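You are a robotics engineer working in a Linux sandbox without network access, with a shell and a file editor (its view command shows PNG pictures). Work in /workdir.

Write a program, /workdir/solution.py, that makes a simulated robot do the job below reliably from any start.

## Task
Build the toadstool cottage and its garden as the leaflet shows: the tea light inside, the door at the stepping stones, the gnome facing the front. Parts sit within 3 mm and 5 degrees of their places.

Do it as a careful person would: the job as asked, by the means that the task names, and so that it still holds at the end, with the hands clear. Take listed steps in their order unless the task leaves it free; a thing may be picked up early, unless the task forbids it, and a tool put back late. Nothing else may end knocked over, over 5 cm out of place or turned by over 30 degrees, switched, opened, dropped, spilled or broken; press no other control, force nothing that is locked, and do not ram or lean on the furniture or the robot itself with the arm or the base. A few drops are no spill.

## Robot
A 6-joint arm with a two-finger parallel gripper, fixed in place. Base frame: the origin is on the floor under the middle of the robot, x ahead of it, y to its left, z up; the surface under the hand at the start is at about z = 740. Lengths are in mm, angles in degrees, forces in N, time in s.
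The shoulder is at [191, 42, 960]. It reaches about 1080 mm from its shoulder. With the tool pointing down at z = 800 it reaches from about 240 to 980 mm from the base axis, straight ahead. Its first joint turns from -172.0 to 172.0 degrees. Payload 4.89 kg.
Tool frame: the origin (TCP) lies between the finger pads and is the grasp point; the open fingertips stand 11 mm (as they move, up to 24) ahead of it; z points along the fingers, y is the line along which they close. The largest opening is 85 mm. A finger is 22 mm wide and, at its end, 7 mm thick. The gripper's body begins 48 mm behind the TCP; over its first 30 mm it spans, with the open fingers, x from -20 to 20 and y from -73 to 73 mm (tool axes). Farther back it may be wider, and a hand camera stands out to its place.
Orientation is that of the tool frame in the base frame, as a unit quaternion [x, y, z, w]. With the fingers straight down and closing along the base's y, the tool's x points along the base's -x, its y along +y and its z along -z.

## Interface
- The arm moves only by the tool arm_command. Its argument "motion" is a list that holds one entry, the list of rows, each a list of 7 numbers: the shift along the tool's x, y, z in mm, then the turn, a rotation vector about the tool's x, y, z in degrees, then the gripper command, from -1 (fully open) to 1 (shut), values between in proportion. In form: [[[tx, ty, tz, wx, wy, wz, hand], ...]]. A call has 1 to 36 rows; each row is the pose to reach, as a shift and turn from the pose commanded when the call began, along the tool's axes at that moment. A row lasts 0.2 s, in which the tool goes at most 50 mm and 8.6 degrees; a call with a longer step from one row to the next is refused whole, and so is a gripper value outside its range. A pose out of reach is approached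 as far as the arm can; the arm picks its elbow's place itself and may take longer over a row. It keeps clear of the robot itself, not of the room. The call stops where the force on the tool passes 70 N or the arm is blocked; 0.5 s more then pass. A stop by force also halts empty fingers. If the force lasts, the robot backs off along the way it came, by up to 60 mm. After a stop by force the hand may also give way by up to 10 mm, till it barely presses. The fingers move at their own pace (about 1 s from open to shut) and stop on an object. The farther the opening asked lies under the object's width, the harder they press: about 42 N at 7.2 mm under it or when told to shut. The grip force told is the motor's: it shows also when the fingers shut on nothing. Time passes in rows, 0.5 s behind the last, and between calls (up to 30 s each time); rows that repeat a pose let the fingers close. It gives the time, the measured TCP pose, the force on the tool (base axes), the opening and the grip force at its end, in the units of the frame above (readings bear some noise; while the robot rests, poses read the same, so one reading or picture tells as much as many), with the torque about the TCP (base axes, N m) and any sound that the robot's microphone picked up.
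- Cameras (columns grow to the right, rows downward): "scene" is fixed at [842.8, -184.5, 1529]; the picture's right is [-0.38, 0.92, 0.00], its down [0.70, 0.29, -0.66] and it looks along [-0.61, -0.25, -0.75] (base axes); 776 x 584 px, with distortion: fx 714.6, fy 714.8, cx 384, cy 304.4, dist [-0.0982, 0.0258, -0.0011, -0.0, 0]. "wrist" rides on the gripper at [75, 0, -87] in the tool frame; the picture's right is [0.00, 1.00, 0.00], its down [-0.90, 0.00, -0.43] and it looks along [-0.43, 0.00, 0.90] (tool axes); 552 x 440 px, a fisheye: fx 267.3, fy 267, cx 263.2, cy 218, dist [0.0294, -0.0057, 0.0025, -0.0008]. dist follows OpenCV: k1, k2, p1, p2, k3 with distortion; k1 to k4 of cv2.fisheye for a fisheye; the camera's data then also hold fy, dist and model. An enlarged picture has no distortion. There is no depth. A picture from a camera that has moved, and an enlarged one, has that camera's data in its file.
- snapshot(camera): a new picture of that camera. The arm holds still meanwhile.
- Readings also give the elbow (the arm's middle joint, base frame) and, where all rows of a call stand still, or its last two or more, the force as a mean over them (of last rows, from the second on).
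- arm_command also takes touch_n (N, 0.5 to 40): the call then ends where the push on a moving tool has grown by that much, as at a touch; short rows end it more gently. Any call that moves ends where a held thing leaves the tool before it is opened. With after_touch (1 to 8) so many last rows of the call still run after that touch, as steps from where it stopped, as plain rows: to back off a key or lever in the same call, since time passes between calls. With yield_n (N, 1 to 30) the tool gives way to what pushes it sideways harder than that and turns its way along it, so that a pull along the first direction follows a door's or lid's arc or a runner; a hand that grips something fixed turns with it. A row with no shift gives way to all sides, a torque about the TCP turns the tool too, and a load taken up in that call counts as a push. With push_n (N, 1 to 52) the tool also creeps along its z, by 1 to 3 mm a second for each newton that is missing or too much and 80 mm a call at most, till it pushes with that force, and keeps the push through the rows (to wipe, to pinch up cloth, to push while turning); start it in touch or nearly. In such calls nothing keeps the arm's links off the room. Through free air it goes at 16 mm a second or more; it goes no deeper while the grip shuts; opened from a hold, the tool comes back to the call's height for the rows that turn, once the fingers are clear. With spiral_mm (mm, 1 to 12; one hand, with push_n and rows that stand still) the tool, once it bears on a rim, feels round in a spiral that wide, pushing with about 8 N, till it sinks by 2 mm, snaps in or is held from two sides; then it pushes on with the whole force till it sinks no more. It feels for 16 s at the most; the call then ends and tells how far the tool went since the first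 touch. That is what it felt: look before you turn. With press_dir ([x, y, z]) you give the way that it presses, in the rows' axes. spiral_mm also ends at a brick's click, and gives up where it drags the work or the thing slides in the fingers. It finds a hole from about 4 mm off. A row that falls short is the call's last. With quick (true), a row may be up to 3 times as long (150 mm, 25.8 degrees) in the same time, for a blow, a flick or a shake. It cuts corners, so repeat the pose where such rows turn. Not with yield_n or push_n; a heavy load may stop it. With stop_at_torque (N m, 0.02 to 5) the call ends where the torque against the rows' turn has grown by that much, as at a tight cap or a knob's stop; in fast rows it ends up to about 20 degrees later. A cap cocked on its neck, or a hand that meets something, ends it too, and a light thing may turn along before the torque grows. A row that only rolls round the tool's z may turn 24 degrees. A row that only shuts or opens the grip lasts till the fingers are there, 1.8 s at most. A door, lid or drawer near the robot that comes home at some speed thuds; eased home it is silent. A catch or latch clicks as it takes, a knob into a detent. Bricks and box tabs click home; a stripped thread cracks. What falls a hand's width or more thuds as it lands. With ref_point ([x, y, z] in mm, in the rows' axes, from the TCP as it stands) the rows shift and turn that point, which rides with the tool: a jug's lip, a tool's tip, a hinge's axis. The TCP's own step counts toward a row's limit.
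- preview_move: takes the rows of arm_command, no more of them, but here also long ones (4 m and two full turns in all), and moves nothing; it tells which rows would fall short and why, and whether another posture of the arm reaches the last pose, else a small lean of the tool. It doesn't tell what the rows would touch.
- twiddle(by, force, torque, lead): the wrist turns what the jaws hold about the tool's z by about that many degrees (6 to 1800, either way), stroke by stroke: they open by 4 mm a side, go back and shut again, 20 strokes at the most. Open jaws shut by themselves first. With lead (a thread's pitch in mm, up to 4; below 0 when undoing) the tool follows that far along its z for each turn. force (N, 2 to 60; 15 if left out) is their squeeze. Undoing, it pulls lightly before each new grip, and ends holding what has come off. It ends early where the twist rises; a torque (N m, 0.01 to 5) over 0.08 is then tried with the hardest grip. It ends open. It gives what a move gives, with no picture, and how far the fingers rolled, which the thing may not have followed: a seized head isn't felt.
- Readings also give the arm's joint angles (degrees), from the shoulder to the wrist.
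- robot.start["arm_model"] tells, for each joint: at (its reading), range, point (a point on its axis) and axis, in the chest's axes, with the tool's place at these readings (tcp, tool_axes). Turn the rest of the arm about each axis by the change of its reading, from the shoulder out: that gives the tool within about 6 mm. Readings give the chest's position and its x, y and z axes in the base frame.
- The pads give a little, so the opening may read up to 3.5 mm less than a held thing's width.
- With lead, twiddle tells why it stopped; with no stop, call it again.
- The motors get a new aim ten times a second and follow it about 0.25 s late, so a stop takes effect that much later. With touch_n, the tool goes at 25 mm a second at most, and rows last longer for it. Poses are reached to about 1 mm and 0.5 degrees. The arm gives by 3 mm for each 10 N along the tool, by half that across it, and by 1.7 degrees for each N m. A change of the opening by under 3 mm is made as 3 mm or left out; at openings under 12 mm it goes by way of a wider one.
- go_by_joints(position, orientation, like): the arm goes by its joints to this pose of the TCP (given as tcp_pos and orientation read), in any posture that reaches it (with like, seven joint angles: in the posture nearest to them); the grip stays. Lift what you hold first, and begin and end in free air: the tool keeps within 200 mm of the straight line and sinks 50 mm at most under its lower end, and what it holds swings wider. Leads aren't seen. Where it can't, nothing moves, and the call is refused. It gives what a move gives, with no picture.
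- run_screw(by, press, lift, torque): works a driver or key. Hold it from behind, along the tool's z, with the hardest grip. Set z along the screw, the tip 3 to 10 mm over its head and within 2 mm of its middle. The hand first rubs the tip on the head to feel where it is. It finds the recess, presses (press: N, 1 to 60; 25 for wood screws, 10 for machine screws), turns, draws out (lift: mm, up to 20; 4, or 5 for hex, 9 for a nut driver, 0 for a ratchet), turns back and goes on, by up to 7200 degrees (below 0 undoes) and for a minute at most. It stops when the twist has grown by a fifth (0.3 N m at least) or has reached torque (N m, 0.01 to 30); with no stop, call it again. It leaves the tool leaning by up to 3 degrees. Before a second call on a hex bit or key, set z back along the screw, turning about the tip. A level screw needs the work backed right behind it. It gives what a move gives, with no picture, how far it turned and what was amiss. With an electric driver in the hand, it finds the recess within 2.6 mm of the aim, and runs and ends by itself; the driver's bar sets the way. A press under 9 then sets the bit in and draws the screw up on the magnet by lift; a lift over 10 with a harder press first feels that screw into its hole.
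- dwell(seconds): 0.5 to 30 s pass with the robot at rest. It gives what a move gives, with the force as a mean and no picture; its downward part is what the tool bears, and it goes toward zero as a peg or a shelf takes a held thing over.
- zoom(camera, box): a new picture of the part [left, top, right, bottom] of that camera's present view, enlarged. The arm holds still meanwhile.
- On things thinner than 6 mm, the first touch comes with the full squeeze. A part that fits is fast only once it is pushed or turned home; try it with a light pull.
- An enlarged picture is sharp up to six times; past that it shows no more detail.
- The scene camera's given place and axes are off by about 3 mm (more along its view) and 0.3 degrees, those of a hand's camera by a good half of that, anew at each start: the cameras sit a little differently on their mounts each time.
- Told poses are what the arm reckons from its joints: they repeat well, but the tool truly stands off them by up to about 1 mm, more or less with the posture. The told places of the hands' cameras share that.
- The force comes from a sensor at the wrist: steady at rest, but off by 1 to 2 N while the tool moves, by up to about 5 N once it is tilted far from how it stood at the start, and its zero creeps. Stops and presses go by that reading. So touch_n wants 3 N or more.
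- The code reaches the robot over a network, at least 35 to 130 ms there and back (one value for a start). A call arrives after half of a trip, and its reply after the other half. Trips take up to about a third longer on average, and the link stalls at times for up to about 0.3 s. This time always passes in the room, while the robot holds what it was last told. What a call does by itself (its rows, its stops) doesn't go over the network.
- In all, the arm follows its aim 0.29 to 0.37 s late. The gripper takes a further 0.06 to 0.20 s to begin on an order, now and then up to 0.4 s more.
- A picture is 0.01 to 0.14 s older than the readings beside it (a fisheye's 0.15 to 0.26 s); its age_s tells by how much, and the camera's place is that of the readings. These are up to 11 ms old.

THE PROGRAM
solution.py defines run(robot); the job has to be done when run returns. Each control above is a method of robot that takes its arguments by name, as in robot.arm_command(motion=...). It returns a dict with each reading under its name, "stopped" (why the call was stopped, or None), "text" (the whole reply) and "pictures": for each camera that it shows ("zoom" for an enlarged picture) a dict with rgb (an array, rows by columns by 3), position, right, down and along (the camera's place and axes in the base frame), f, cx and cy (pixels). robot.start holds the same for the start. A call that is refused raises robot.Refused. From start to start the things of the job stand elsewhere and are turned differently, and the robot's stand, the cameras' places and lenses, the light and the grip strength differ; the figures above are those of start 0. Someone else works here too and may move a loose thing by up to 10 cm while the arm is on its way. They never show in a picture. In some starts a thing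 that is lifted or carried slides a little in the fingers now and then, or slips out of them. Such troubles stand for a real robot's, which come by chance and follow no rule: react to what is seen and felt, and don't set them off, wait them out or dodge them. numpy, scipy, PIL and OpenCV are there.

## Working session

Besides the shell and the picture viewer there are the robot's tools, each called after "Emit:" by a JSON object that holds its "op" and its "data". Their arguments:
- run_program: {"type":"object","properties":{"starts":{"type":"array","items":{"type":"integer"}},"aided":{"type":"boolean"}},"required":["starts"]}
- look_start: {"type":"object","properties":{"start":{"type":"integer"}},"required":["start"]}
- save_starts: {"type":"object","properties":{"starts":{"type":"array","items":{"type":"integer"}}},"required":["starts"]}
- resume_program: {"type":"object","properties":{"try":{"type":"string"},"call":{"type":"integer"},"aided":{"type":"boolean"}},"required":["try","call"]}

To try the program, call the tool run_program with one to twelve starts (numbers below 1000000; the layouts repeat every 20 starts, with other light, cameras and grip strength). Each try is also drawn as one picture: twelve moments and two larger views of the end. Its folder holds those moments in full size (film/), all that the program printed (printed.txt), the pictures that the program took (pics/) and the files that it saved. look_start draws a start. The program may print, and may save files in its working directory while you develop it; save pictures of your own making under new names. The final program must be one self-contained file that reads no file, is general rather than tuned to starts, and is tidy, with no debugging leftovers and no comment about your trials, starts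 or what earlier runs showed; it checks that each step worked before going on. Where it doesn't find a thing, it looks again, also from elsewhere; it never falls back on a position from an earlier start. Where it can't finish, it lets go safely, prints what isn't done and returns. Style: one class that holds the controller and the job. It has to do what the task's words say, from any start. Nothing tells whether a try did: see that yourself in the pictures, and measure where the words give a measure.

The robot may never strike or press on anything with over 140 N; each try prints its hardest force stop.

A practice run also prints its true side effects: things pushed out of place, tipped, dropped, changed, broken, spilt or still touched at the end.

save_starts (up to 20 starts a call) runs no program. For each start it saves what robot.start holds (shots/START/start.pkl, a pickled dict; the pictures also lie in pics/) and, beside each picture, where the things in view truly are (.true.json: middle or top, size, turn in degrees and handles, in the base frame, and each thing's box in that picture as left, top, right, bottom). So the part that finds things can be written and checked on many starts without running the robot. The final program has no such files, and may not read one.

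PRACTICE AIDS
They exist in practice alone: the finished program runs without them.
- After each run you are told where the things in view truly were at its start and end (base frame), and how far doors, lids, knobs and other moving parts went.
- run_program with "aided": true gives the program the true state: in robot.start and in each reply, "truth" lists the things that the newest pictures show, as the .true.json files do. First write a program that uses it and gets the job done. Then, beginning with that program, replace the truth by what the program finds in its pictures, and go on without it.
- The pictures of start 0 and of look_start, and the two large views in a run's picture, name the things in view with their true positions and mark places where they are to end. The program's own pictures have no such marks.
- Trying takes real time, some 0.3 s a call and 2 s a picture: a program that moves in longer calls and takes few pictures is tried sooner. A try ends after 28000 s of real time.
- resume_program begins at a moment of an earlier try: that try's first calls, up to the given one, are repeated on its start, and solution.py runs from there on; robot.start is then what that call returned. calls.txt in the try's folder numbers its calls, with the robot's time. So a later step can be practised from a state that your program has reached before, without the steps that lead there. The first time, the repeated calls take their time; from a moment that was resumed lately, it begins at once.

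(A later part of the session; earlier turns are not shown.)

```bash
cd /workdir && sed -n 641,900p src/e_builder.py; cat src/z_dev.py x_drop.py
```

```text
        if not touched:
            self.settle(hand)
        in_hand = inverse(self.hand) @ T
        width = self.close_fingers(kind)
        if not grip.width * (0.35 if kind.soft else 1) - 3.5 < width < grip.width + 3.5:
            self.set_fingers(grip.opening)
            self.move(raised(hand, 55))
            raise RuntimeError(f"the fingers did not close on the {kind.name}")
        piece.missed.pop()
        in_hand[1, 3] -= apply(in_hand, grip.at)[1]
        self.held = Record(piece=piece, grip=grip, width=width, origin=T, first=in_hand, pose=in_hand)
        piece.at = None
        self.held.view = self.look_at_held()
        self.follow([raised(self.hand, z) for z in range(4, 25, 4)], touch_n=10)
        if self.reading["stopped"] and "left the tool" not in self.reading["stopped"]:
            self.feel_down(hand[2, 3], 4)
            piece.missed.append(hand)
            self.release()
            raise RuntimeError(f"the {kind.name} is stuck")

    def close_fingers(self, kind):
        """Shuts the fingers, lets a soft piece finish giving way, and tells the opening."""
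        self.set_fingers(0.0)
        if kind.soft:
            self.note(self.robot.dwell(seconds=2))
        return self.reading["width"]

    def look_at_held(self):
        shape = self.held.piece.kind.shape
        self.follow([self.hand])
        return self.screen([self.photograph(apply(self.hand @ self.held.first, shape.middle), min(shape.radius + 6, 60))])[0]

    def track(self):
        """Looks whether the held piece has slid in the fingers; gives the picture."""
        held, view = self.held, self.look_at_held()
        now = slip(held.view, view, held.piece.kind.shape, held.first)
        if now is not None:
            held.pose = now
        return view

    def hover(self, place, depth):
        """Brings the held piece over a place and measures how it sits between the fingers."""
        held = self.held
        self.travel(raised(place @ inverse(held.pose), depth + 28))
        view = self.track()
        if not held.piece.kind.soft:
            T = view.hand @ held.pose
            pivot = view.hand @ pose(*apply(held.pose, held.grip.at))
            change = inverse(T) @ refine([view], held.piece.kind.shape, T, (0, 1, 0, 1, 0, 0), pivot, (2, 1.5, 1, 0.6))
            held.first, held.pose = held.first @ change, held.pose @ change

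    def height_over(self, place):
        return (self.hand @ self.held.pose - place)[2, 3]

    def insert(self, place, depth, rings):
        """Lowers the held piece that deep into its place, feeling for the opening if need be; tells if it went in."""
        if not self.feel_down(self.hand[2, 3] - self.height_over(place) + depth + 6, 4):
            self.track()
        for offset in search_pattern(0.8, rings):
            goal = shifted(place @ inverse(self.held.pose), offset)
            seat = goal[2, 3]
            self.settle(raised(goal, max(depth + 4, self.hand[2, 3] - seat)))
            for force, highest in ((4, depth), (8, depth - 2), (14, 0)):
                self.feel_down(seat - 3, force, (seat + depth, seat))
                if not 1.2 < self.height_over(place) < highest:
                    break
            felt = self.height_over(place)
            if felt > 1.2:
                self.track()
            if self.height_over(place) < min(2.5, depth / 2):
                return True
            self.move(raised(self.hand, max(2, depth + 4 - min(felt, self.height_over(place)))))
        return False

    def release(self):
        held, self.held = self.held, None
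        held.piece.at = self.hand @ held.pose
        self.set_fingers(held.grip.opening)
        self.move(raised(self.hand, 55))

    def set_down(self, place):
        """Puts the held piece down off the base plate: at the place if it goes there, else on a free spot."""
        held = self.held
        foot = apply(place, held.piece.kind.shape.cloud)[:, 2].min()
        spots = [shifted(place, spot[:3, 3] - (*place[:2, 3], foot)) for spot in self.free_spots(held.piece)]
        for T in (place, *spots):
            if self.route(raised(T @ inverse(held.pose), PEG + 28), T @ inverse(held.pose)):
                in_slot = any(distance(slot, T) < 3 for _, slot in self.slots)
                self.hover(T, PEG)
                if self.insert(T, PEG, 2 * in_slot) or T is not place:
                    break
        else:
            self.feel_down(self.floor, 4)
        self.release()

    def goals(self, kind):
        """The poses in which a piece of that kind may end when its turn comes."""
        return alike(kind, self.place_of(next(s for s in self.steps if s.name == kind.name and not s.piece)))

    def detour(self, piece):
        """A plan that takes the piece to where it can be gripped anew, or None.

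        It is stood up if possible, turned much like its goal; else it is laid down where there is room.
        """
        if not self.plan(piece, piece.at, [piece.at]):
            return None
        kind, others, spots, goals = piece.kind, self.bodies(piece), self.free_spots(piece), self.goals(piece.kind)
        slots = [T for name, T in self.slots if name in kind.slots and all(distance(T, U) > 8 for _, U in others)]
        yaws = range(0, 360, 360 // kind.turns if kind.slots and kind.turns > 1 else 30)
        stands = [T @ pose(yaw=yaw) for T in (slots if kind.slots else spots) for yaw in yaws]
        fresh = [T for T in stands if max(deviation(kind, T, piece.at)) > 20]
        for least, most in ((0, 35), (35, 95), (95, 181)):
            plan = self.plan(piece, piece.at, [T for T in fresh if least <= deviation(kind, T, goals[0])[1] < most])
            if plan:
                return plan
        for rest, spot, yaw in itertools.product(rests_from(kind, piece.at)[:3], spots, range(0, 360, 45)):
            place = spot @ pose(yaw=yaw) @ rest
            plan = self.plan(piece, piece.at, [place])
            if plan and self.plan(piece, place, [*goals, *stands]):
                return plan
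        return None

    def blocker(self, piece):
        """The loose piece that is most in the way of gripping this one, or None."""
        everything = self.pieces
        others = [p for p in self.loose() if p is not piece and p.at is not None]
        self.pieces = [*self.built(), piece]
        plan = self.plan(piece, piece.at, self.goals(piece.kind)) or self.detour(piece)
        self.pieces = everything
        if plan is None or not others:
            return None
        boxes, poses = hand_boxes(plan.grip.opening), [raised(piece.at @ plan.grip.hand, z) for z in (0, 20, 45)]
        gaps = [gap(apply(p.at, p.kind.shape.cloud), boxes, poses) for p in others]
        return others[np.argmin(gaps)] if min(gaps) < 4 else None

    def drag(self, piece):
        """Draws a lying piece toward free ground under the shut fingertips; tells whether there was a way to."""
        cloud, others = apply(piece.at, piece.kind.shape.cloud), self.obstacles(piece)
        others = others[others[:, 2] > cloud[:, 2].min() + 3]
        tree, some = KDTree(others[:, :2]), cloud[thinned(cloud, 100), :2]
        room = lambda shift: np.sqrt(np.minimum(tree.query(some + shift[:2])[0], 25)).mean()
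        ways = [way for way in grid(40, 5) if np.all(np.diff([room(way * k / 4) for k in range(5)]) > -0.02)]
        way = max(ways, key=lambda way: room(way) - np.linalg.norm(way) / 200)
        if lean(piece.at) < 45 or room(way) < room(0 * way) + 0.1:
            return False
        middle = apply(piece.at, piece.kind.shape.middle)
        tops = cloud[np.argsort(np.linalg.norm(cloud[:, :2] - middle[:2], axis=1))[:len(cloud) // 8]]
        top = tops[tops[:, 2] > tops[:, 2].max() - 1].mean(0)
        self.opening = 0.0
        for ahead, turn in itertools.product((0, 4), (0, 30, -30, 60, -60, 90, -90, 120, -120, 150, -150)):
            hand = pose(*top + ahead * unit(way), neutral_yaw(top) + turn) @ pose(z=finger_reach(0))
            if gap(others, hand_boxes(0), [hand, raised(hand, 20), raised(hand, 45), shifted(hand, way)]) > 1.5:
                self.travel(raised(hand, 45))
                self.feel_down(hand[2, 3] - 4, 3, (hand[2, 3],))
                pressed = raised(self.hand, -1.5)
                self.follow([pressed, *between(pressed, shifted(pressed, way), 4)], touch_n=14)
                piece.at = shifted(piece.at, 0.7 * (self.hand - pressed)[:3, 3] * (1, 1, 0))
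                self.move(raised(self.hand, 55))
                return True
        return False

    def make_way(self, piece, views):
        """Where a piece cannot go straight to its place: sets it down anew, frees it, or moves what is in the way."""
        self.take_stock(chart(self.survey(self.kit_points()), self.kit_points(), 180))
        plan = self.detour(piece)
        if plan is None:
            if self.drag(piece):
                return
            name, piece = piece.kind.name, self.blocker(piece)
            if piece:
                views = self.locate(piece)
                plan = self.detour(piece)
            if plan is None:
                raise RuntimeError(f"there is no room to grip the {name}")
        self.pick(piece, plan.grip, views)
        self.set_down(plan.place)

    def withdraw(self):
        """Lets go of what is held and takes the hand well away from the work."""
        try:
            if self.held:
                self.set_down(self.held.origin)
            self.opening = OPEN
            point = self.hand[:3, 3] if self.plate is None else apply(self.plate, (-50, 130, 230))
            self.travel(pose(*point, neutral_yaw(point)))
        except (RuntimeError, self.robot.Refused) as trouble:
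            print("While withdrawing:", trouble)

    # ---- the steps

    def place_of(self, step):
        """Where the step's piece belongs, given how the pieces that bear it really stand."""
        place = self.plate @ step.place
        if step.hosts and all(host.piece for host in step.hosts):
            top = (0, 0, step.hosts[0].piece.kind.shape.cloud[:, 2].max())
            real = np.array([apply(host.piece.at, top) for host in step.hosts]) @ [1, 1j, 0]
            drawn = np.array([apply(self.plate @ host.place, top) for host in step.hosts]) @ [1, 1j, 0]
            shift = np.mean(real - drawn)
            turn = np.angle(np.sum((real - real.mean()) * np.conj(drawn - drawn.mean())), deg=True)
            place = shifted(place @ pose(yaw=turn), (shift.real, shift.imag, 0))
        return place

    def sits(self, piece, place):
        """Whether the piece stands at the place; the smoke puff may be turned on its round peg."""
        shift, turn = deviation(piece.kind, piece.at, place)
        return shift < 2.5 and lean(piece.at) < 4 and (turn < 3.2 or piece.kind.name == "smoke puff")

    def place(self, piece, step):
        """One attempt at a step; tells whether the piece is seen in its place afterward."""
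        views = self.locate(piece)
        place = self.place_of(step)
        if self.sits(piece, place):
            return True
        plan = self.plan(piece, piece.at, alike(piece.kind, place))
        if plan is None:
            others = [p for p in self.loose() if p.kind is piece.kind and p is not piece and not p.put_off]
            piece.put_off = bool(others) and distance(piece.at, place) > piece.kind.shape.radius + 60
            if not piece.put_off:
                self.make_way(piece, views)
            return False
        self.pick(piece, plan.grip, views)
        self.hover(plan.place, step.depth)
        self.plate_in_doubt = True
        self.watch_plate(apply(self.plate, (*step.place[:2, 3], 0)))
        place = self.place_of(step) @ inverse(place) @ plan.place
        if not self.insert(place, step.depth, 2):
            raise RuntimeError(f"the {step.name} does not go in")
        self.release()
        sight = self.inspect(piece, place, 0)
        piece.at = sight.at if sight.merit > SEEN else place
        if not (sight.merit > SEEN and self.sits(piece, place)):
            raise RuntimeError(f"the {step.name} does not sit right")
        self.plate_in_doubt = False
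        return True

    def carry_out(self, step):
        for _ in range(TRIES):
            try:
                if self.held:
                    self.set_down(self.held.origin)
                if self.plate_in_doubt:
                    self.find_plate_again()
                    self.plate_in_doubt = False
                piece = min((p for p in self.loose() if p.kind.name == step.name),
                            key=lambda p: (p.put_off, 0 if p.at is None else distance(p.at, self.plate)))
                if self.place(piece, step):
                    step.piece = piece
                    return
            except RuntimeError as trouble:
                print(f"Trying again: {trouble}.")
        raise RuntimeError(f"the {step.name} could not be put in place")


def run(robot):
    CottageBuilder(robot).run()


# ---- development wrapper
import warnings; warnings.filterwarnings('ignore', 'Gimbal')
import json, time as _time, traceback as _tb
np.set_printoptions(precision=2, suppress=True, linewidth=200)
LOG = [None]
def log(*a): print(*a, file=LOG[0], flush=True)
def fmt(T):
    if T is None: return 'None'
    y, p, r = Rotation.from_matrix(T[:3, :3]).as_euler('ZYX', degrees=True)
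    return '(%.1f %.1f %.1f|%.1f %.1f %.1f)' % (*T[:3, 3], y, p, r)
def js(o): return o.tolist() if hasattr(o, 'tolist') else str(o)
class Rec:
    def __init__(s, robot):
        s.r = robot; s.start = robot.start; s.Refused = robot.Refused; s.n = 0; s.truth = []; s.zooms = 0; s.tn = -9
        s.f = open('replies.txt', 'w') if getattr(robot, 'replay', 0) != 1 else None
        s.ev = open('events.txt', 'w') if getattr(robot, 'replay', 0) != 1 else None
        s.save('start', {}, robot.start)
    def save(s, name, kw, r):
        if r.get('truth') and r.get('pictures'): s.truth = r['truth']; s.tn = s.n
        if name == 'zoom': s.zooms += 1
        if s.f:
            r = dict(r); r['pictures'] = {k: {a: b for a, b in p.items() if a != 'rgb'} for k, p in (r.get('pictures') or {}).items()}
            if name != 'preview_move': r['text'] = r.get('text', '')[-150:]
            if name != 'zoom': r.pop('truth', None)
            if 'motion' in kw: kw = dict(kw, motion=[len(kw['motion'][0]), np.round(kw['motion'][0][-1], 2)])
            s.f.write(json.dumps([name, kw, r], default=js) + '\n'); s.f.flush()
    def __getattr__(s, name):
        def f(**kw):
            s.n += 1
            r = getattr(s.r, name)(**kw); s.save(name, kw, r); return r
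        return f
class Dev(CottageBuilder):
    def say(s, *a): log('%4d %5.0f' % (s.robot.n, s.reading['time_s']), *a)
    def dump(s, ev, **k):
        if s.robot.ev:
            k.update(ev=ev, n=s.robot.n, mount=s.mount, told_offset=s.told_offset, mount_error=s.mount_error, cast=s.cast, plate=s.plate, pieces=[(p.kind.name, p.at) for p in s.pieces], board=s.board)
            s.robot.ev.write(json.dumps(k, default=js) + '\n'); s.robot.ev.flush()
    def photograph(s, *a, **k):
        v = super().photograph(*a, **k); v.index = s.robot.zooms - 1; v.width = s.reading['width']; return v
    def true(s, name, T):
        if T is None or s.robot.tn < s.robot.n - 2: return ''
        c = apply(T, s.kinds[name].shape.middle)
        L = [t for t in s.robot.truth if all(w in t['name'] for w in name.split()) and 'centre' in t]
        if not L: return ''
        t = min(L, key=lambda t: np.linalg.norm(t['centre'] - c))
        return 'TRUE d=%s yaw %.0f tilt %s' % (np.round(np.array(t['centre']) - c, 1), wrap(t['yaw'] + 180), t['tilt'])
    def follow(s, path, **o):
        r = super().follow(path, **o)
        if not r: s.say('   stop', o.get('touch_n'), 'to z %.1f' % path[-1][2, 3], 'at', s.reading['tcp_pos'], s.reading['ft_force'], s.reading['width'], '' if 'touch_n' in o else (s.reading['stopped'] or '')[:80])
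        return r
    def fit(s, piece, views, T, reach):
        U, m = super().fit(piece, views, T, reach)
        s.dump('fit', kind=piece.kind.name, views=[(v.index, v.width) for v in views], start=T, reach=reach, result=U, merit=m)
        s.say('  fit', piece.kind.name, [v.index for v in views], fmt(U), '%.2f' % m, 'moved', (U - T)[:3, 3], s.true(piece.kind.name, U)); return U, m
    def candidates(s, area, thing, rests, count, piece=None):
        t = _time.time(); f = super().candidates(area, thing, rests, count, piece)
        s.say('  cand', getattr(thing, 'name', '%.0f' % thing.shape.radius), '%.1fs' % (_time.time() - t), ' '.join('%.2f%s' % (m, fmt(T)) for m, T in f[:2])); return f
    def plan(s, piece, start, places):
        t = _time.time(); p = super().plan(piece, start, places)
        if p or start is piece.at and len(places) > 1: s.say('  plan', '' if start is piece.at else 'ahead', '%.1fs' % (_time.time() - t), *(('cost %.1f' % p.cost, 'grip', fmt(p.grip.hand), p.grip.opening, 'hand', fmt(p.place @ p.grip.hand)) if p else ('NONE',))); return p
    def track(s):
        h=s.held; old=h.pose; v=super().track(); k=h.piece.kind
        s.dump('held', kind=k.name, views=[(h.view.index, h.view.width), (v.index, v.width)], start=h.first, result=h.pose, at=h.grip.at)
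        d=inverse(h.first) @ h.pose
        if h.pose is old or distance(d, np.eye(4)) > .5: s.say('  SLID', [h.view.index, v.index], 'NONE' if h.pose is old else fmt(d))
        return v
    def hover(s, place, depth):
        old=s.held.first; super().hover(place, depth); k=s.held.piece.kind
        s.say('  hover', [s.robot.zooms-1], s.reading['width'], fmt(inverse(old) @ s.held.first), s.true(k.name, s.hand @ s.held.pose))
    def watch_plate(s, p):
        old=s.plate.copy(); s.dump('watch', kind='plate', views=[(s.robot.zooms, s.reading['width'])], held=(s.held.piece.kind.name, s.held.pose), built=[(q.kind.name, q.at) for q in s.built()]); super().watch_plate(p)
        if distance(old, s.plate) > 0: s.say('  plate moved', (s.plate @ inverse(old) @ np.r_[p, 1])[:2] - p[:2], fmt(s.plate))
    def find_plate_again(s):
        super().find_plate_again(); s.say('  plate again', fmt(s.plate))
    def set_fingers(s, o):
        old = s.opening; super().set_fingers(o)
        if o < old - 1 and o < 21: s.say('   fingers', o, s.reading['width'])
    def insert(s, place, depth, rings):
        n = s.robot.zooms; r = super().insert(place, depth, rings); s.say('  seated' if r else '  NOT IN', 'tries', s.robot.zooms - n, fmt(inverse(place) @ s.hand @ s.held.pose)); return r
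    def find_square(s, views, shape, g):
        n = len(s.fixtures); T = super().find_square(views, shape, g); s.say('  square', len(s.fixtures) - n, fmt(inverse(g[0]) @ s.fixtures[-1][1])); return T
    def make_way(s, piece, views):
        s.say('  MAKE WAY', piece.kind.name, fmt(piece.at)); super().make_way(piece, views)
    def drag(s, piece):
        old = piece.at; r = super().drag(piece); s.say('  DRAG', r, (piece.at - old)[:2, 3]); return r
    def blocker(s, piece):
        r = super().blocker(piece); s.say('  BLOCKER', r and r.kind.name); return r
    def take_stock(s, area):
        old = [p.at for p in s.pieces]; super().take_stock(area)
        s.say('  stock', [(p.kind.name, fmt(p.at)) for p, T in zip(s.pieces, old) if T is not None and p.at is not T])
    def calibrate(s):
        super().calibrate(); s.say('plate', fmt(s.plate), 'mount', fmt(s.mount_error), s.mount[:3, 3], s.told_offset, s.cast)
    def find_kit(s):
        super().find_kit(); s.say('unseen', [p.kind.name for p in s.pieces if p.at is None])
    def carry_out(s, step):
        if ONLY and step.name not in ONLY:
            s.ghosts = getattr(s, 'ghosts', []) + [apply(s.plate @ step.place, s.kinds[step.name].shape.cloud)] * GHOSTS; return
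        s.say('STEP', step.name, 'cpu %.0f' % _time.process_time()); super().carry_out(step)
        AFTER(s, step)
    def obstacles(s, but=None): return np.vstack([super().obstacles(but), *getattr(s, 'ghosts', [])])
ONLY = (); GHOSTS = 1
def AFTER(s, step): pass
_print = print
def print(*a, **k):
    _print(*a, **k)
    if 'file' not in k and LOG[0]: _print('!!!', *a, file=LOG[0], flush=True)
def run(robot):
    LOG[0] = LOG[0] or open('log.txt', 'w')
    try: Dev(Rec(robot)).run()
    except Exception: log(_tb.format_exc()); raise
DROP=('post','tea light','window wall','door wall','ceiling frame','roof','smoke puff','fir trunk','large fir tier','middle fir tier','top fir tier','fence','gnome')
CHANCE=0.6
_hover=Dev.hover; _carry=Dev.carry_out
def hover(s,place,depth):
    if getattr(s,'armed',0):
        s.armed=0; r=s.rng
        way=s.route(raised(place@inverse(s.held.pose),depth+28))
        if way:
            if r.random()<0.65: s.move(raised(s.hand,r.uniform(0.05,1)*(way[0][2,3]-s.hand[2,3])))
            else:
                s.move(way[0]); P=between(s.hand,way[1],10); s.move(P[r.integers(len(P))])
            s.say('DROP',s.held.piece.kind.name,fmt(s.hand@s.held.pose))
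            s.opening=s.held.grip.width+4; CottageBuilder.follow(s,[s.hand]*4); s.opening=0.0; s.follow([s.hand]*3); s.follow([s.hand]*3)
    _hover(s,place,depth)
def carry_out(s,step):
    if not hasattr(s,'rng'): s.rng=np.random.default_rng(int(abs(s.mount_error[0,3])*1e4))
    if any(h.piece is None for h in step.hosts): return
    s.armed=step.name in DROP and s.rng.random()<CHANCE
    try: _carry(s,step)
    except RuntimeError as e:
        print('GAVE UP',step.name)
        if s.held: s.set_down(s.held.origin)
        p=s.current; s.pieces=[q for q in s.pieces if q is not p]
        if p.at is not None: s.ghosts=getattr(s,'ghosts',[])+[apply(p.at,p.kind.shape.cloud)]
def place(s,piece,step): s.current=piece; return CottageBuilder.place(s,piece,step)
Dev.hover=hover; Dev.carry_out=carry_out; Dev.place=place
```

```bash
cd /workdir && ls runs | tail -20 | tr '\n' ' '; for r in runs/020_* runs/022_*; do echo $r; awk '/STEP smoke puff/{f=1} /STEP fir trunk/{f=0} f' $r/log.txt | grep -E "fit|plan|!!!" | cut -c1-170 | tail -7 | cut -d' ' -f3- | sed 's/moved \[[^]]*\]//' | sed -n '1p;2p;3p;$p'; done 2>/dev/null | head -80
```

```text
020_start2 020_start4 020_start5 020_start6 020_start7 020_start8 020_start9 021_start0 021_start12 021_start13 021_start19 021_start4 021_start9 022_start43 022_start44 022_start47 022_start49 022_start51 022_start52 022_start59 runs/020_start0
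runs/020_start1
 1058   fit smoke puff [116, 117] (567.5 -570.4 745.8|49.3 0.0 0.0) 0.65  TRUE d=[0.1 0.3 0.2] yaw 48 tilt 0
 1066   fit smoke puff [116, 117, 118] (567.4 -570.3 745.8|46.2 0.0 0.0) 0.64  TRUE d=[0.2 0.3 0.2] yaw 48 tilt 0
 1066   plan 2.5s cost 0.5 grip (-1.8 0.4 44.4|180.0 0.0 0.0) 31 hand (370.2 -665.3 938.7|-179.7 0.0 0.0)
 1170   fit smoke puff [127, 128, 129] (371.7 -665.8 894.3|3.5 0.0 0.0) 0.61  TRUE d=[0.7 1.3 0.7] yaw 2 tilt 0
runs/020_start10
 1001   fit smoke puff [114, 115] (332.4 -433.4 746.4|178.1 0.0 0.0) 0.65  TRUE d=[-0.7 -0.1 -0.4] yaw 175 tilt 0
 1010   fit smoke puff [114, 115, 116] (332.5 -433.2 746.4|172.8 0.0 0.0) 0.62  TRUE d=[-0.8 -0.3 -0.4] yaw 175 tilt 0
 1010   plan 4.8s cost 1.7 grip (-1.8 0.4 44.4|150.0 0.0 0.0) 31 hand (271.2 -614.4 939.3|150.3 0.0 0.0)
 1083   fit smoke puff [122, 123, 124] (272.9 -615.5 894.9|1.7 0.0 0.0) 0.62  TRUE d=[0.4 0.  0.1] yaw -1 tilt 0
runs/020_start2
  947   fit smoke puff [114, 115] (560.2 -613.8 747.2|136.0 0.0 0.0) 0.55  TRUE d=[-0.1  1.4 -1.2] yaw 145 tilt 0
  955   fit smoke puff [114, 115, 116] (560.3 -613.8 747.2|141.2 0.0 0.0) 0.59  TRUE d=[-0.2  1.4 -1.2] yaw 145 tilt 0
  955   plan 2.6s cost 0.7 grip (-1.8 0.4 44.4|180.0 0.0 0.0) 31 hand (320.9 -715.1 940.1|-179.9 0.0 0.0)
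 1025   fit smoke puff [122, 123, 124] (321.5 -715.4 895.7|26.7 0.0 0.0) 0.56  TRUE d=[ 1.   0.1 -0.7] yaw 6 tilt 0
runs/020_start4
runs/020_start5
  999   fit smoke puff [114, 115] (551.6 -487.7 746.3|127.9 0.0 0.0) 0.62  TRUE d=[-0.4  0.3 -0.3] yaw 129 tilt 0
 1007   fit smoke puff [114, 115, 116] (551.4 -487.9 746.3|138.3 0.0 0.0) 0.62  TRUE d=[-0.3  0.4 -0.3] yaw 129 tilt 0
 1007   plan 3.3s cost 1.4 grip (-1.8 0.4 44.4|150.0 0.0 0.0) 31 hand (371.0 -664.0 939.2|150.1 0.0 0.0)
 1115   fit smoke puff [124, 125, 126] (372.8 -664.4 894.8|5.5 0.0 0.0) 0.58  TRUE d=[ 0.6 -0.   0.2] yaw -7 tilt 0
runs/020_start6
  999   fit smoke puff [114, 115] (248.6 -412.6 746.5|-96.0 0.0 0.0) 0.61  TRUE d=[-0.1 -0.7 -0.5] yaw -93 tilt 0
 1009   fit smoke puff [114, 115, 116] (248.8 -412.7 746.5|-94.4 0.0 0.0) 0.63  TRUE d=[-0.3 -0.6 -0.5] yaw -93 tilt 0
 1009   plan 3.2s cost 0.5 grip (-1.8 0.4 44.4|0.0 0.0 0.0) 31 hand (370.5 -615.3 939.4|0.1 0.0 0.0)
 1083   fit smoke puff [122, 123, 124] (372.3 -616.3 895.0|1.0 0.0 0.0) 0.58  TRUE d=[ 0.1 -0.2  0. ] yaw -1 tilt 0
runs/020_start7
runs/020_start8
 1034   fit smoke puff [117, 118] (447.2 -473.9 747.0|-31.5 0.0 0.0) 0.50  TRUE d=[-0.1 -0.7 -1. ] yaw -34 tilt 0
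 1047   fit smoke puff [117, 118, 119] (447.2 -473.9 747.0|-32.1 0.0 0.0) 0.53  TRUE d=[-0.2 -0.7 -1. ] yaw -34 tilt 0
 1047   plan 2.9s cost 1.0 grip (-1.8 0.4 44.4|-30.0 0.0 0.0) 31 hand (371.3 -663.8 939.9|-29.8 0.0 0.0)
 1123   fit smoke puff [125, 126, 127] (373.3 -665.0 895.5|-4.7 0.0 0.0) 0.60  TRUE d=[ 0.1 -0.5 -0.5] yaw -2 tilt 0
runs/020_start9
runs/022_start43
  949   fit smoke puff [120, 121] (439.8 -590.5 747.8|5.6 0.0 0.0) 0.61  TRUE d=[-0.5  0.1 -1.8] yaw 7 tilt 0
  959   fit smoke puff [120, 121, 122] (439.7 -590.4 747.8|5.5 0.0 0.0) 0.62  TRUE d=[-0.3  0.  -1.8] yaw 7 tilt 0
  959   plan  2.0s cost 1.1 grip (-1.8 0.4 44.4|0.0 0.0 0.0) 31 hand (271.7 -765.5 940.7|0.1 0.0 0.0)
 1016   fit smoke puff [127, 128, 129] (273.6 -766.1 896.3|8.4 0.0 0.0) 0.60  TRUE d=[-0.2  0.7 -1.3] yaw 2 tilt 0
runs/022_start44
  776   fit smoke puff [103, 104] (575.8 -576.7 746.5|-41.8 0.0 0.0) 0.55  TRUE d=[ 0.1 -0.8 -0.5] yaw -43 tilt 0
  785   fit smoke puff [103, 104, 105] (575.7 -576.8 746.5|-37.6 0.0 0.0) 0.60  TRUE d=[ 0.3 -0.8 -0.5] yaw -43 tilt 0
  785   plan  1.4s cost 0.7 grip (-1.8 0.4 44.4|0.0 0.0 0.0) 31 hand (369.2 -663.3 939.4|-0.0 0.0 0.0)
  837   fit smoke puff [110, 111, 112] (370.8 -664.9 895.0|2.2 0.0 0.0) 0.62  TRUE d=[0.6 0.4 0. ] yaw -1 tilt 0
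runs/022_start47
  775   fit smoke puff [103, 104] (461.8 -570.2 746.7|-69.4 0.0 0.0) 0.72  TRUE d=[-0.1 -0.3 -0.7] yaw -66 tilt 0
  781   fit smoke puff [103, 104, 105] (461.8 -570.2 746.7|-68.9 0.0 0.0) 0.68  TRUE d=[-0.1 -0.3 -0.7] yaw -66 tilt 0
  781   plan  2.5s cost 1.6 grip (-1.8 0.4 44.4|-30.0 0.0 0.0) 31 hand (370.1 -664.2 939.6|-29.9 0.0 0.0)
  837   fit smoke puff [110, 111, 112] (371.5 -664.7 895.2|-5.0 0.0 0.0) 0.62  TRUE d=[ 0.8 -0.7 -0.2] yaw -4 tilt 0
runs/022_start49
  763   fit smoke puff [103, 104] (615.8 -609.4 747.6|-86.5 0.0 0.0) 0.54  TRUE d=[-1.3 -0.9 -1.6] yaw -80 tilt 0
  771   fit smoke puff [103, 104, 105] (615.6 -609.7 747.6|-78.0 0.0 0.0) 0.56  TRUE d=[-1.  -0.8 -1.6] yaw -80 tilt 0
  771   plan  1.9s cost 0.9 grip (-1.8 0.4 44.4|0.0 0.0 0.0) 31 hand (371.2 -663.7 940.5|0.4 0.0 0.0)
  824   fit smoke puff [110, 111, 112] (373.3 -664.6 896.1|8.1 0.0 0.0) 0.61  TRUE d=[ 0.1  0.1 -1.1] yaw 0 tilt 0
runs/022_start51
  779   fit smoke puff [103, 104] (564.1 -607.6 746.8|98.6 0.0 0.0) 0.59  TRUE d=[ 1.3  1.  -0.8] yaw 101 tilt 0
  786   fit smoke puff [103, 104, 105] (564.3 -607.6 746.8|103.4 0.0 0.0) 0.57  TRUE d=[ 1.1  1.1 -0.8] yaw 101 tilt 0
  786   plan  2.0s cost 0.8 grip (-1.8 0.4 44.4|180.0 0.0 0.0) 31 hand (320.0 -714.9 939.7|-179.9 0.0 0.0)
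  846   fit smoke puff [110, 111, 112] (323.0 -716.1 896.7|8.7 -2.2 -0.2) 0.61  TRUE d=[ 1.2 -0.3 -1.7] yaw -1 tilt 0
runs/022_start52
1451   fit smoke puff [201, 202] (632.2 -416.0 739.9|127.9 0.0 0.0) 0.60  TRUE d=[-0.1  0.6 -0.9] yaw 142 tilt 0
1458   fit smoke puff [201, 202, 203] (632.2 -416.0 739.9|139.2 0.0 0.0) 0.62  TRUE d=[-0.1  0.5 -0.9] yaw 142 tilt 0
1458   plan  1.6s cost 1.8 grip (-1.8 0.4 44.4|-150.0 0.0 0.0) 31 hand (368.6 -661.9 939.5|-149.6 0.0 0.0)
1531   fit smoke puff [209, 210, 211] (371.2 -662.7 895.1|30.2 0.0 0.0) 0.61  TRUE d=[ 0.4  0.5 -0.1] yaw 30 tilt 0
runs/022_start59
1187   fit smoke puff [158] (-30.6 -718.3 740.0|-28.0 0.0 0.0) 0.06  TRUE d=[623.7 165.8 -13. ] yaw -86 tilt 90
1190   fit smoke puff [159] (-43.3 -734.2 740.0|120.9 0.0 0.0) 0.11  TRUE d=[636.6 182.7 -13. ] yaw -86 tilt 90
1190   plan  8.7s cost 6.4 grip (-14.5 -4.2 39.0|19.7 -45.0 0.0) 31 hand (308.5 -618.8 934.2|19.9 -45.0 0.0)
1264   fit smoke puff [165, 166, 167] (323.2 -614.7 895.2|11.7 0.0 0.0) 0.59  TRUE d=[ 0.3 -0.7 -0.2] yaw 4 tilt 0
```

```bash
cd /workdir && cat t18.py srch.py | head -90; cat shots/19/*scene*.true.json 2>/dev/null | head -c 600; ls shots/19
```

```text
from reg import *
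def setup(run,n,name):
    R=replies(run); Z=[i for i,(k,_,_) in enumerate(R) if k=='zoom']; E=events(run)
    n0=int([l for l in open(f'runs/{run}/log.txt') if 'unseen' in l][0].split()[0])
    first=[k for k,i in enumerate(Z) if i<=n0][-8:]; new=[k for k,i in enumerate(Z) if i>n][:4]
    e=[e for e in E if e['n']<=n][-1]; b=builder(e)
    own=[p for p in b.pieces if p.kind.name==name and p.at is None]
    piece=own[0] if own else min((p for p in b.pieces if p.kind.name==name),key=lambda p:distance(p.at,A(e['result'])))
    piece.at=None
    V=[getview(run,e,k,85) for k in new]; F=[getview(run,e,k,85) for k in first]
    c=A(R[n][2]['tcp_pos']); pts=[(*c[:2]+d,b.floor) for d in CORNERS*45]
    print([(x['centre'],x['yaw'],x['tilt']) for x in R[Z[new[1]]][2].get('truth') or [] if all(w in x['name'] for w in name.split()) and 'centre' in x])
    return b,piece,V,F,pts
if __name__=='__main__':
  for a,c in ((('021_start19',558,'post'),None),(('021_start4',5275,'fence'),None)):
    b,piece,V,F,pts=setup(*a); k=piece.kind
    area=chart(V,pts,160,F); b.favour_board(area)
    for rests in ([pose(z=b.floor)],):
        print([fmt(T) for T in itertools.islice(sweep(area,k.shape,rests,np.arange(0,180,10)),8)])
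        print([(round(m,2),fmt(T)) for m,T in b.candidates(area,k,rests,10,piece)][:4])
    print([fmt(p.at) for p in b.pieces if p.kind is k and p.at is not None])
"""srch.py runs: replay the search after each slip"""
from reg import *
import time
from multiprocessing import Pool
def job(a):
    run,n,name=a
    R=replies(run); Z=[i for i,(k,_,_) in enumerate(R) if k=='zoom']; E=events(run)
    n0=int([l for l in open(f'runs/{run}/log.txt') if 'unseen' in l][0].split()[0])
    first=[k for k,i in enumerate(Z) if i<=n0][-8:]; new=[k for k,i in enumerate(Z) if i>n][:4]
    e=[e for e in E if e['n']<=n][-1]; b=builder(e)
    own=[p for p in b.pieces if p.kind.name==name and p.at is None]
    piece=own[0] if own else min((p for p in b.pieces if p.kind.name==name),key=lambda p:distance(p.at,A(e['result'])))
    piece.at=None
    V=[getview(run,e,k,85) for k in new]; F=[getview(run,e,k,85) for k in first]
    builder(E[0]).blank_known(F)
    c=A(R[n][2]['tcp_pos']); pts=[(*c[:2]+d,b.floor) for d in CORNERS*45]
    t=time.time(); f=b.whereabouts(piece,chart(V,pts,160,F if EARLIER else ()))[:4]
    later=[x for x in E if x['n']>n and x['ev']=='fit' and x['kind']==name and x['merit']>.55 and len(x['views'])>1]
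    ref=apply(A(later[0]['result']),K[name].shape.middle) if later else np.zeros(3)
    tr=[x['centre'] for k in new for x in R[Z[k]][2].get('truth') or [] if all(w in x['name'] for w in name.split()) and 'centre' in x]
    out=[]
    for T in f:
        m=apply(T,K[name].shape.middle); d=min([np.linalg.norm(m-x) for x in tr],default=np.linalg.norm(m-ref))
        out.append('%.0f/%.0f'%(d,lean(T))+('' if d<10 else str(m[:2].round())))
    return '%s %d %s %s %.0fs: %s'%(run[4:],n,name,new[0],time.time()-t,' '.join(out))
EARLIER=1
if __name__=='__main__':
    jobs=[]
    for run in sys.argv[2:]:
        L=open(f'runs/{run}/log.txt').read().splitlines()
        for i,l in enumerate(L):
            m=re.search(r'the (.*) slipped',l)
            if m and re.search(sys.argv[1],m.group(1)):
                n=int([x for x in L[:i] if x[:3]!='!!!'][-1].split()[0]); R=replies(run)
                while R[n][0]!='dwell' or R[n][1].get('seconds')!=1: n+=1
                jobs.append((run,n,m.group(1)))
    with Pool(min(8,os.cpu_count())) as P:
        for r in P.imap(job,jobs): print(r,flush=True)
pics
start.pkl
```

```bash
cd /workdir && cat reg.py ov.py | head -90; python ov.py 020_start2 s300 122 123 124 114 115 116
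```

```text
"""reg.py kindfilter runs...: re-run logged 'fit' events with the present source; errors against truth"""
from rp import *
exec(source('e'))
import warnings; warnings.filterwarnings('ignore')
LEAF=make_leaflet(); PS=body(plate_solids()); BOARD=make_board(); STEPS=make_steps(); RACKS=make_racks(K)
def builder(e):
    b=object.__new__(CottageBuilder); b.kinds=K; b.steps=STEPS; b.plate=A(e['plate']); b.plate_shape=PS
    b.board=b.plate@pose(-52,-15,-19); b.floor=b.board[2,3]; b.leaflet=b.plate@pose(-46,-115,-19); b.fixtures=[(BOARD,b.board),(LEAF,b.leaflet),(PS,b.plate)]
    b.pieces=[Record(kind=K[n],at=None if T is None else A(T),missed=[],last=None,put_off=False) for n,T in e['pieces']]
    b.slots=[]
    for r,(u,v,yaw) in zip(RACKS,((92.2,218.9,0),(142.2,140.4,0),(173.2,-4.1,0),(-278,174,0))):
        T=b.plate@pose(u,v,-19,yaw); b.fixtures.append((r.bare,T)); b.slots+=[(n,T@S) for n,S in r.slots]
    return b
def truth_of(zt,idx,name,T):
    c=apply(T,K[name].shape.middle)
    L=[t for t in zt[idx] or [] if all(w in t['name'] for w in name.split()) and 'centre' in t]
    return min(L,key=lambda t:np.linalg.norm(t['centre']-c)) if L else None
if __name__=='__main__':
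    stats={}
    for run in sys.argv[2:]:
        zt=[r.get('truth') for n,k,r in replies(run) if n=='zoom']
        for e in events(run):
            if e['ev']!='fit' or not re.search(sys.argv[1],e['kind']): continue
            b=builder(e); T0=A(e['start']); name=e['kind']
            near=[p for p in b.pieces if p.kind.name==name]
            piece=min(near,key=lambda p:30 if p.at is None else distance(p.at,T0))
            vs=[getview(run,e,i,w) for i,w in e['views']]
            t=truth_of(zt,e['views'][-1][0],name,T0)
            if t and e['reach']==0 and lean(T0)<10 and np.linalg.norm(t['centre']-apply(T0,K[name].shape.middle))<8: T0=pose(*T0[:2,3],t['foot_top_z'][0]-.3,heading(T0))
            T,m=b.fit(piece,vs,T0,e['reach'])
            d=t['centre']-apply(T,K[name].shape.middle) if t else np.zeros(3)
            placed=distance(T0,b.plate@pose(-60,0,30))<135 and T0[2,3]>b.plate[2,3]-15
            if np.linalg.norm(d)<20: stats.setdefault((name,placed,len(vs)),[]).append((m,*d,lean(T)))
            if np.abs(d).max()>2 or m<.5 or lean(T)>2: print('  ',run,name,[i for i,w in e['views']],fmt(T),'%.2f (was %.2f)'%(m,e['merit']),d.round(1))
    for k,v in sorted(stats.items()):
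        v=A(v); print(k,len(v),'merit min %.2f med %.2f'%(v[:,0].min(),np.median(v[:,0])),'d',np.median(v[:,1:4],0).round(1),v[:,1:4].std(0).round(1))
"""ov.py run idx idx ...: overlays of the last event that uses each picture"""
from rp import *
def find(run,i):
    out=None
    for e in events(run):
        for idx,w in e.get('views',[]):
            if idx==i and (out is None or e['views'][-1][0]==i): out=(e,w)
    return out
ims=[]; run=None; size=300
for a in sys.argv[1:]:
    if '_' in a: run=a; continue
    if a[0]=='s': size=int(a[1:]); continue
    plain=a[-1]=='p'; i=int(a.rstrip('p')); f=find(run,i)
    e,w=f if f else (events(run)[0],85)
    v=getview(run,e,i,w); items=[]
    if f and not plain:
        T=A(e['result']); T=v.hand@T if e['ev']=='held' else T
        items=[(K[e['kind']].shape,T)]
    ims.append(overlay(v,items,size))
sheet(ims,min(len(ims),1200//size))
```

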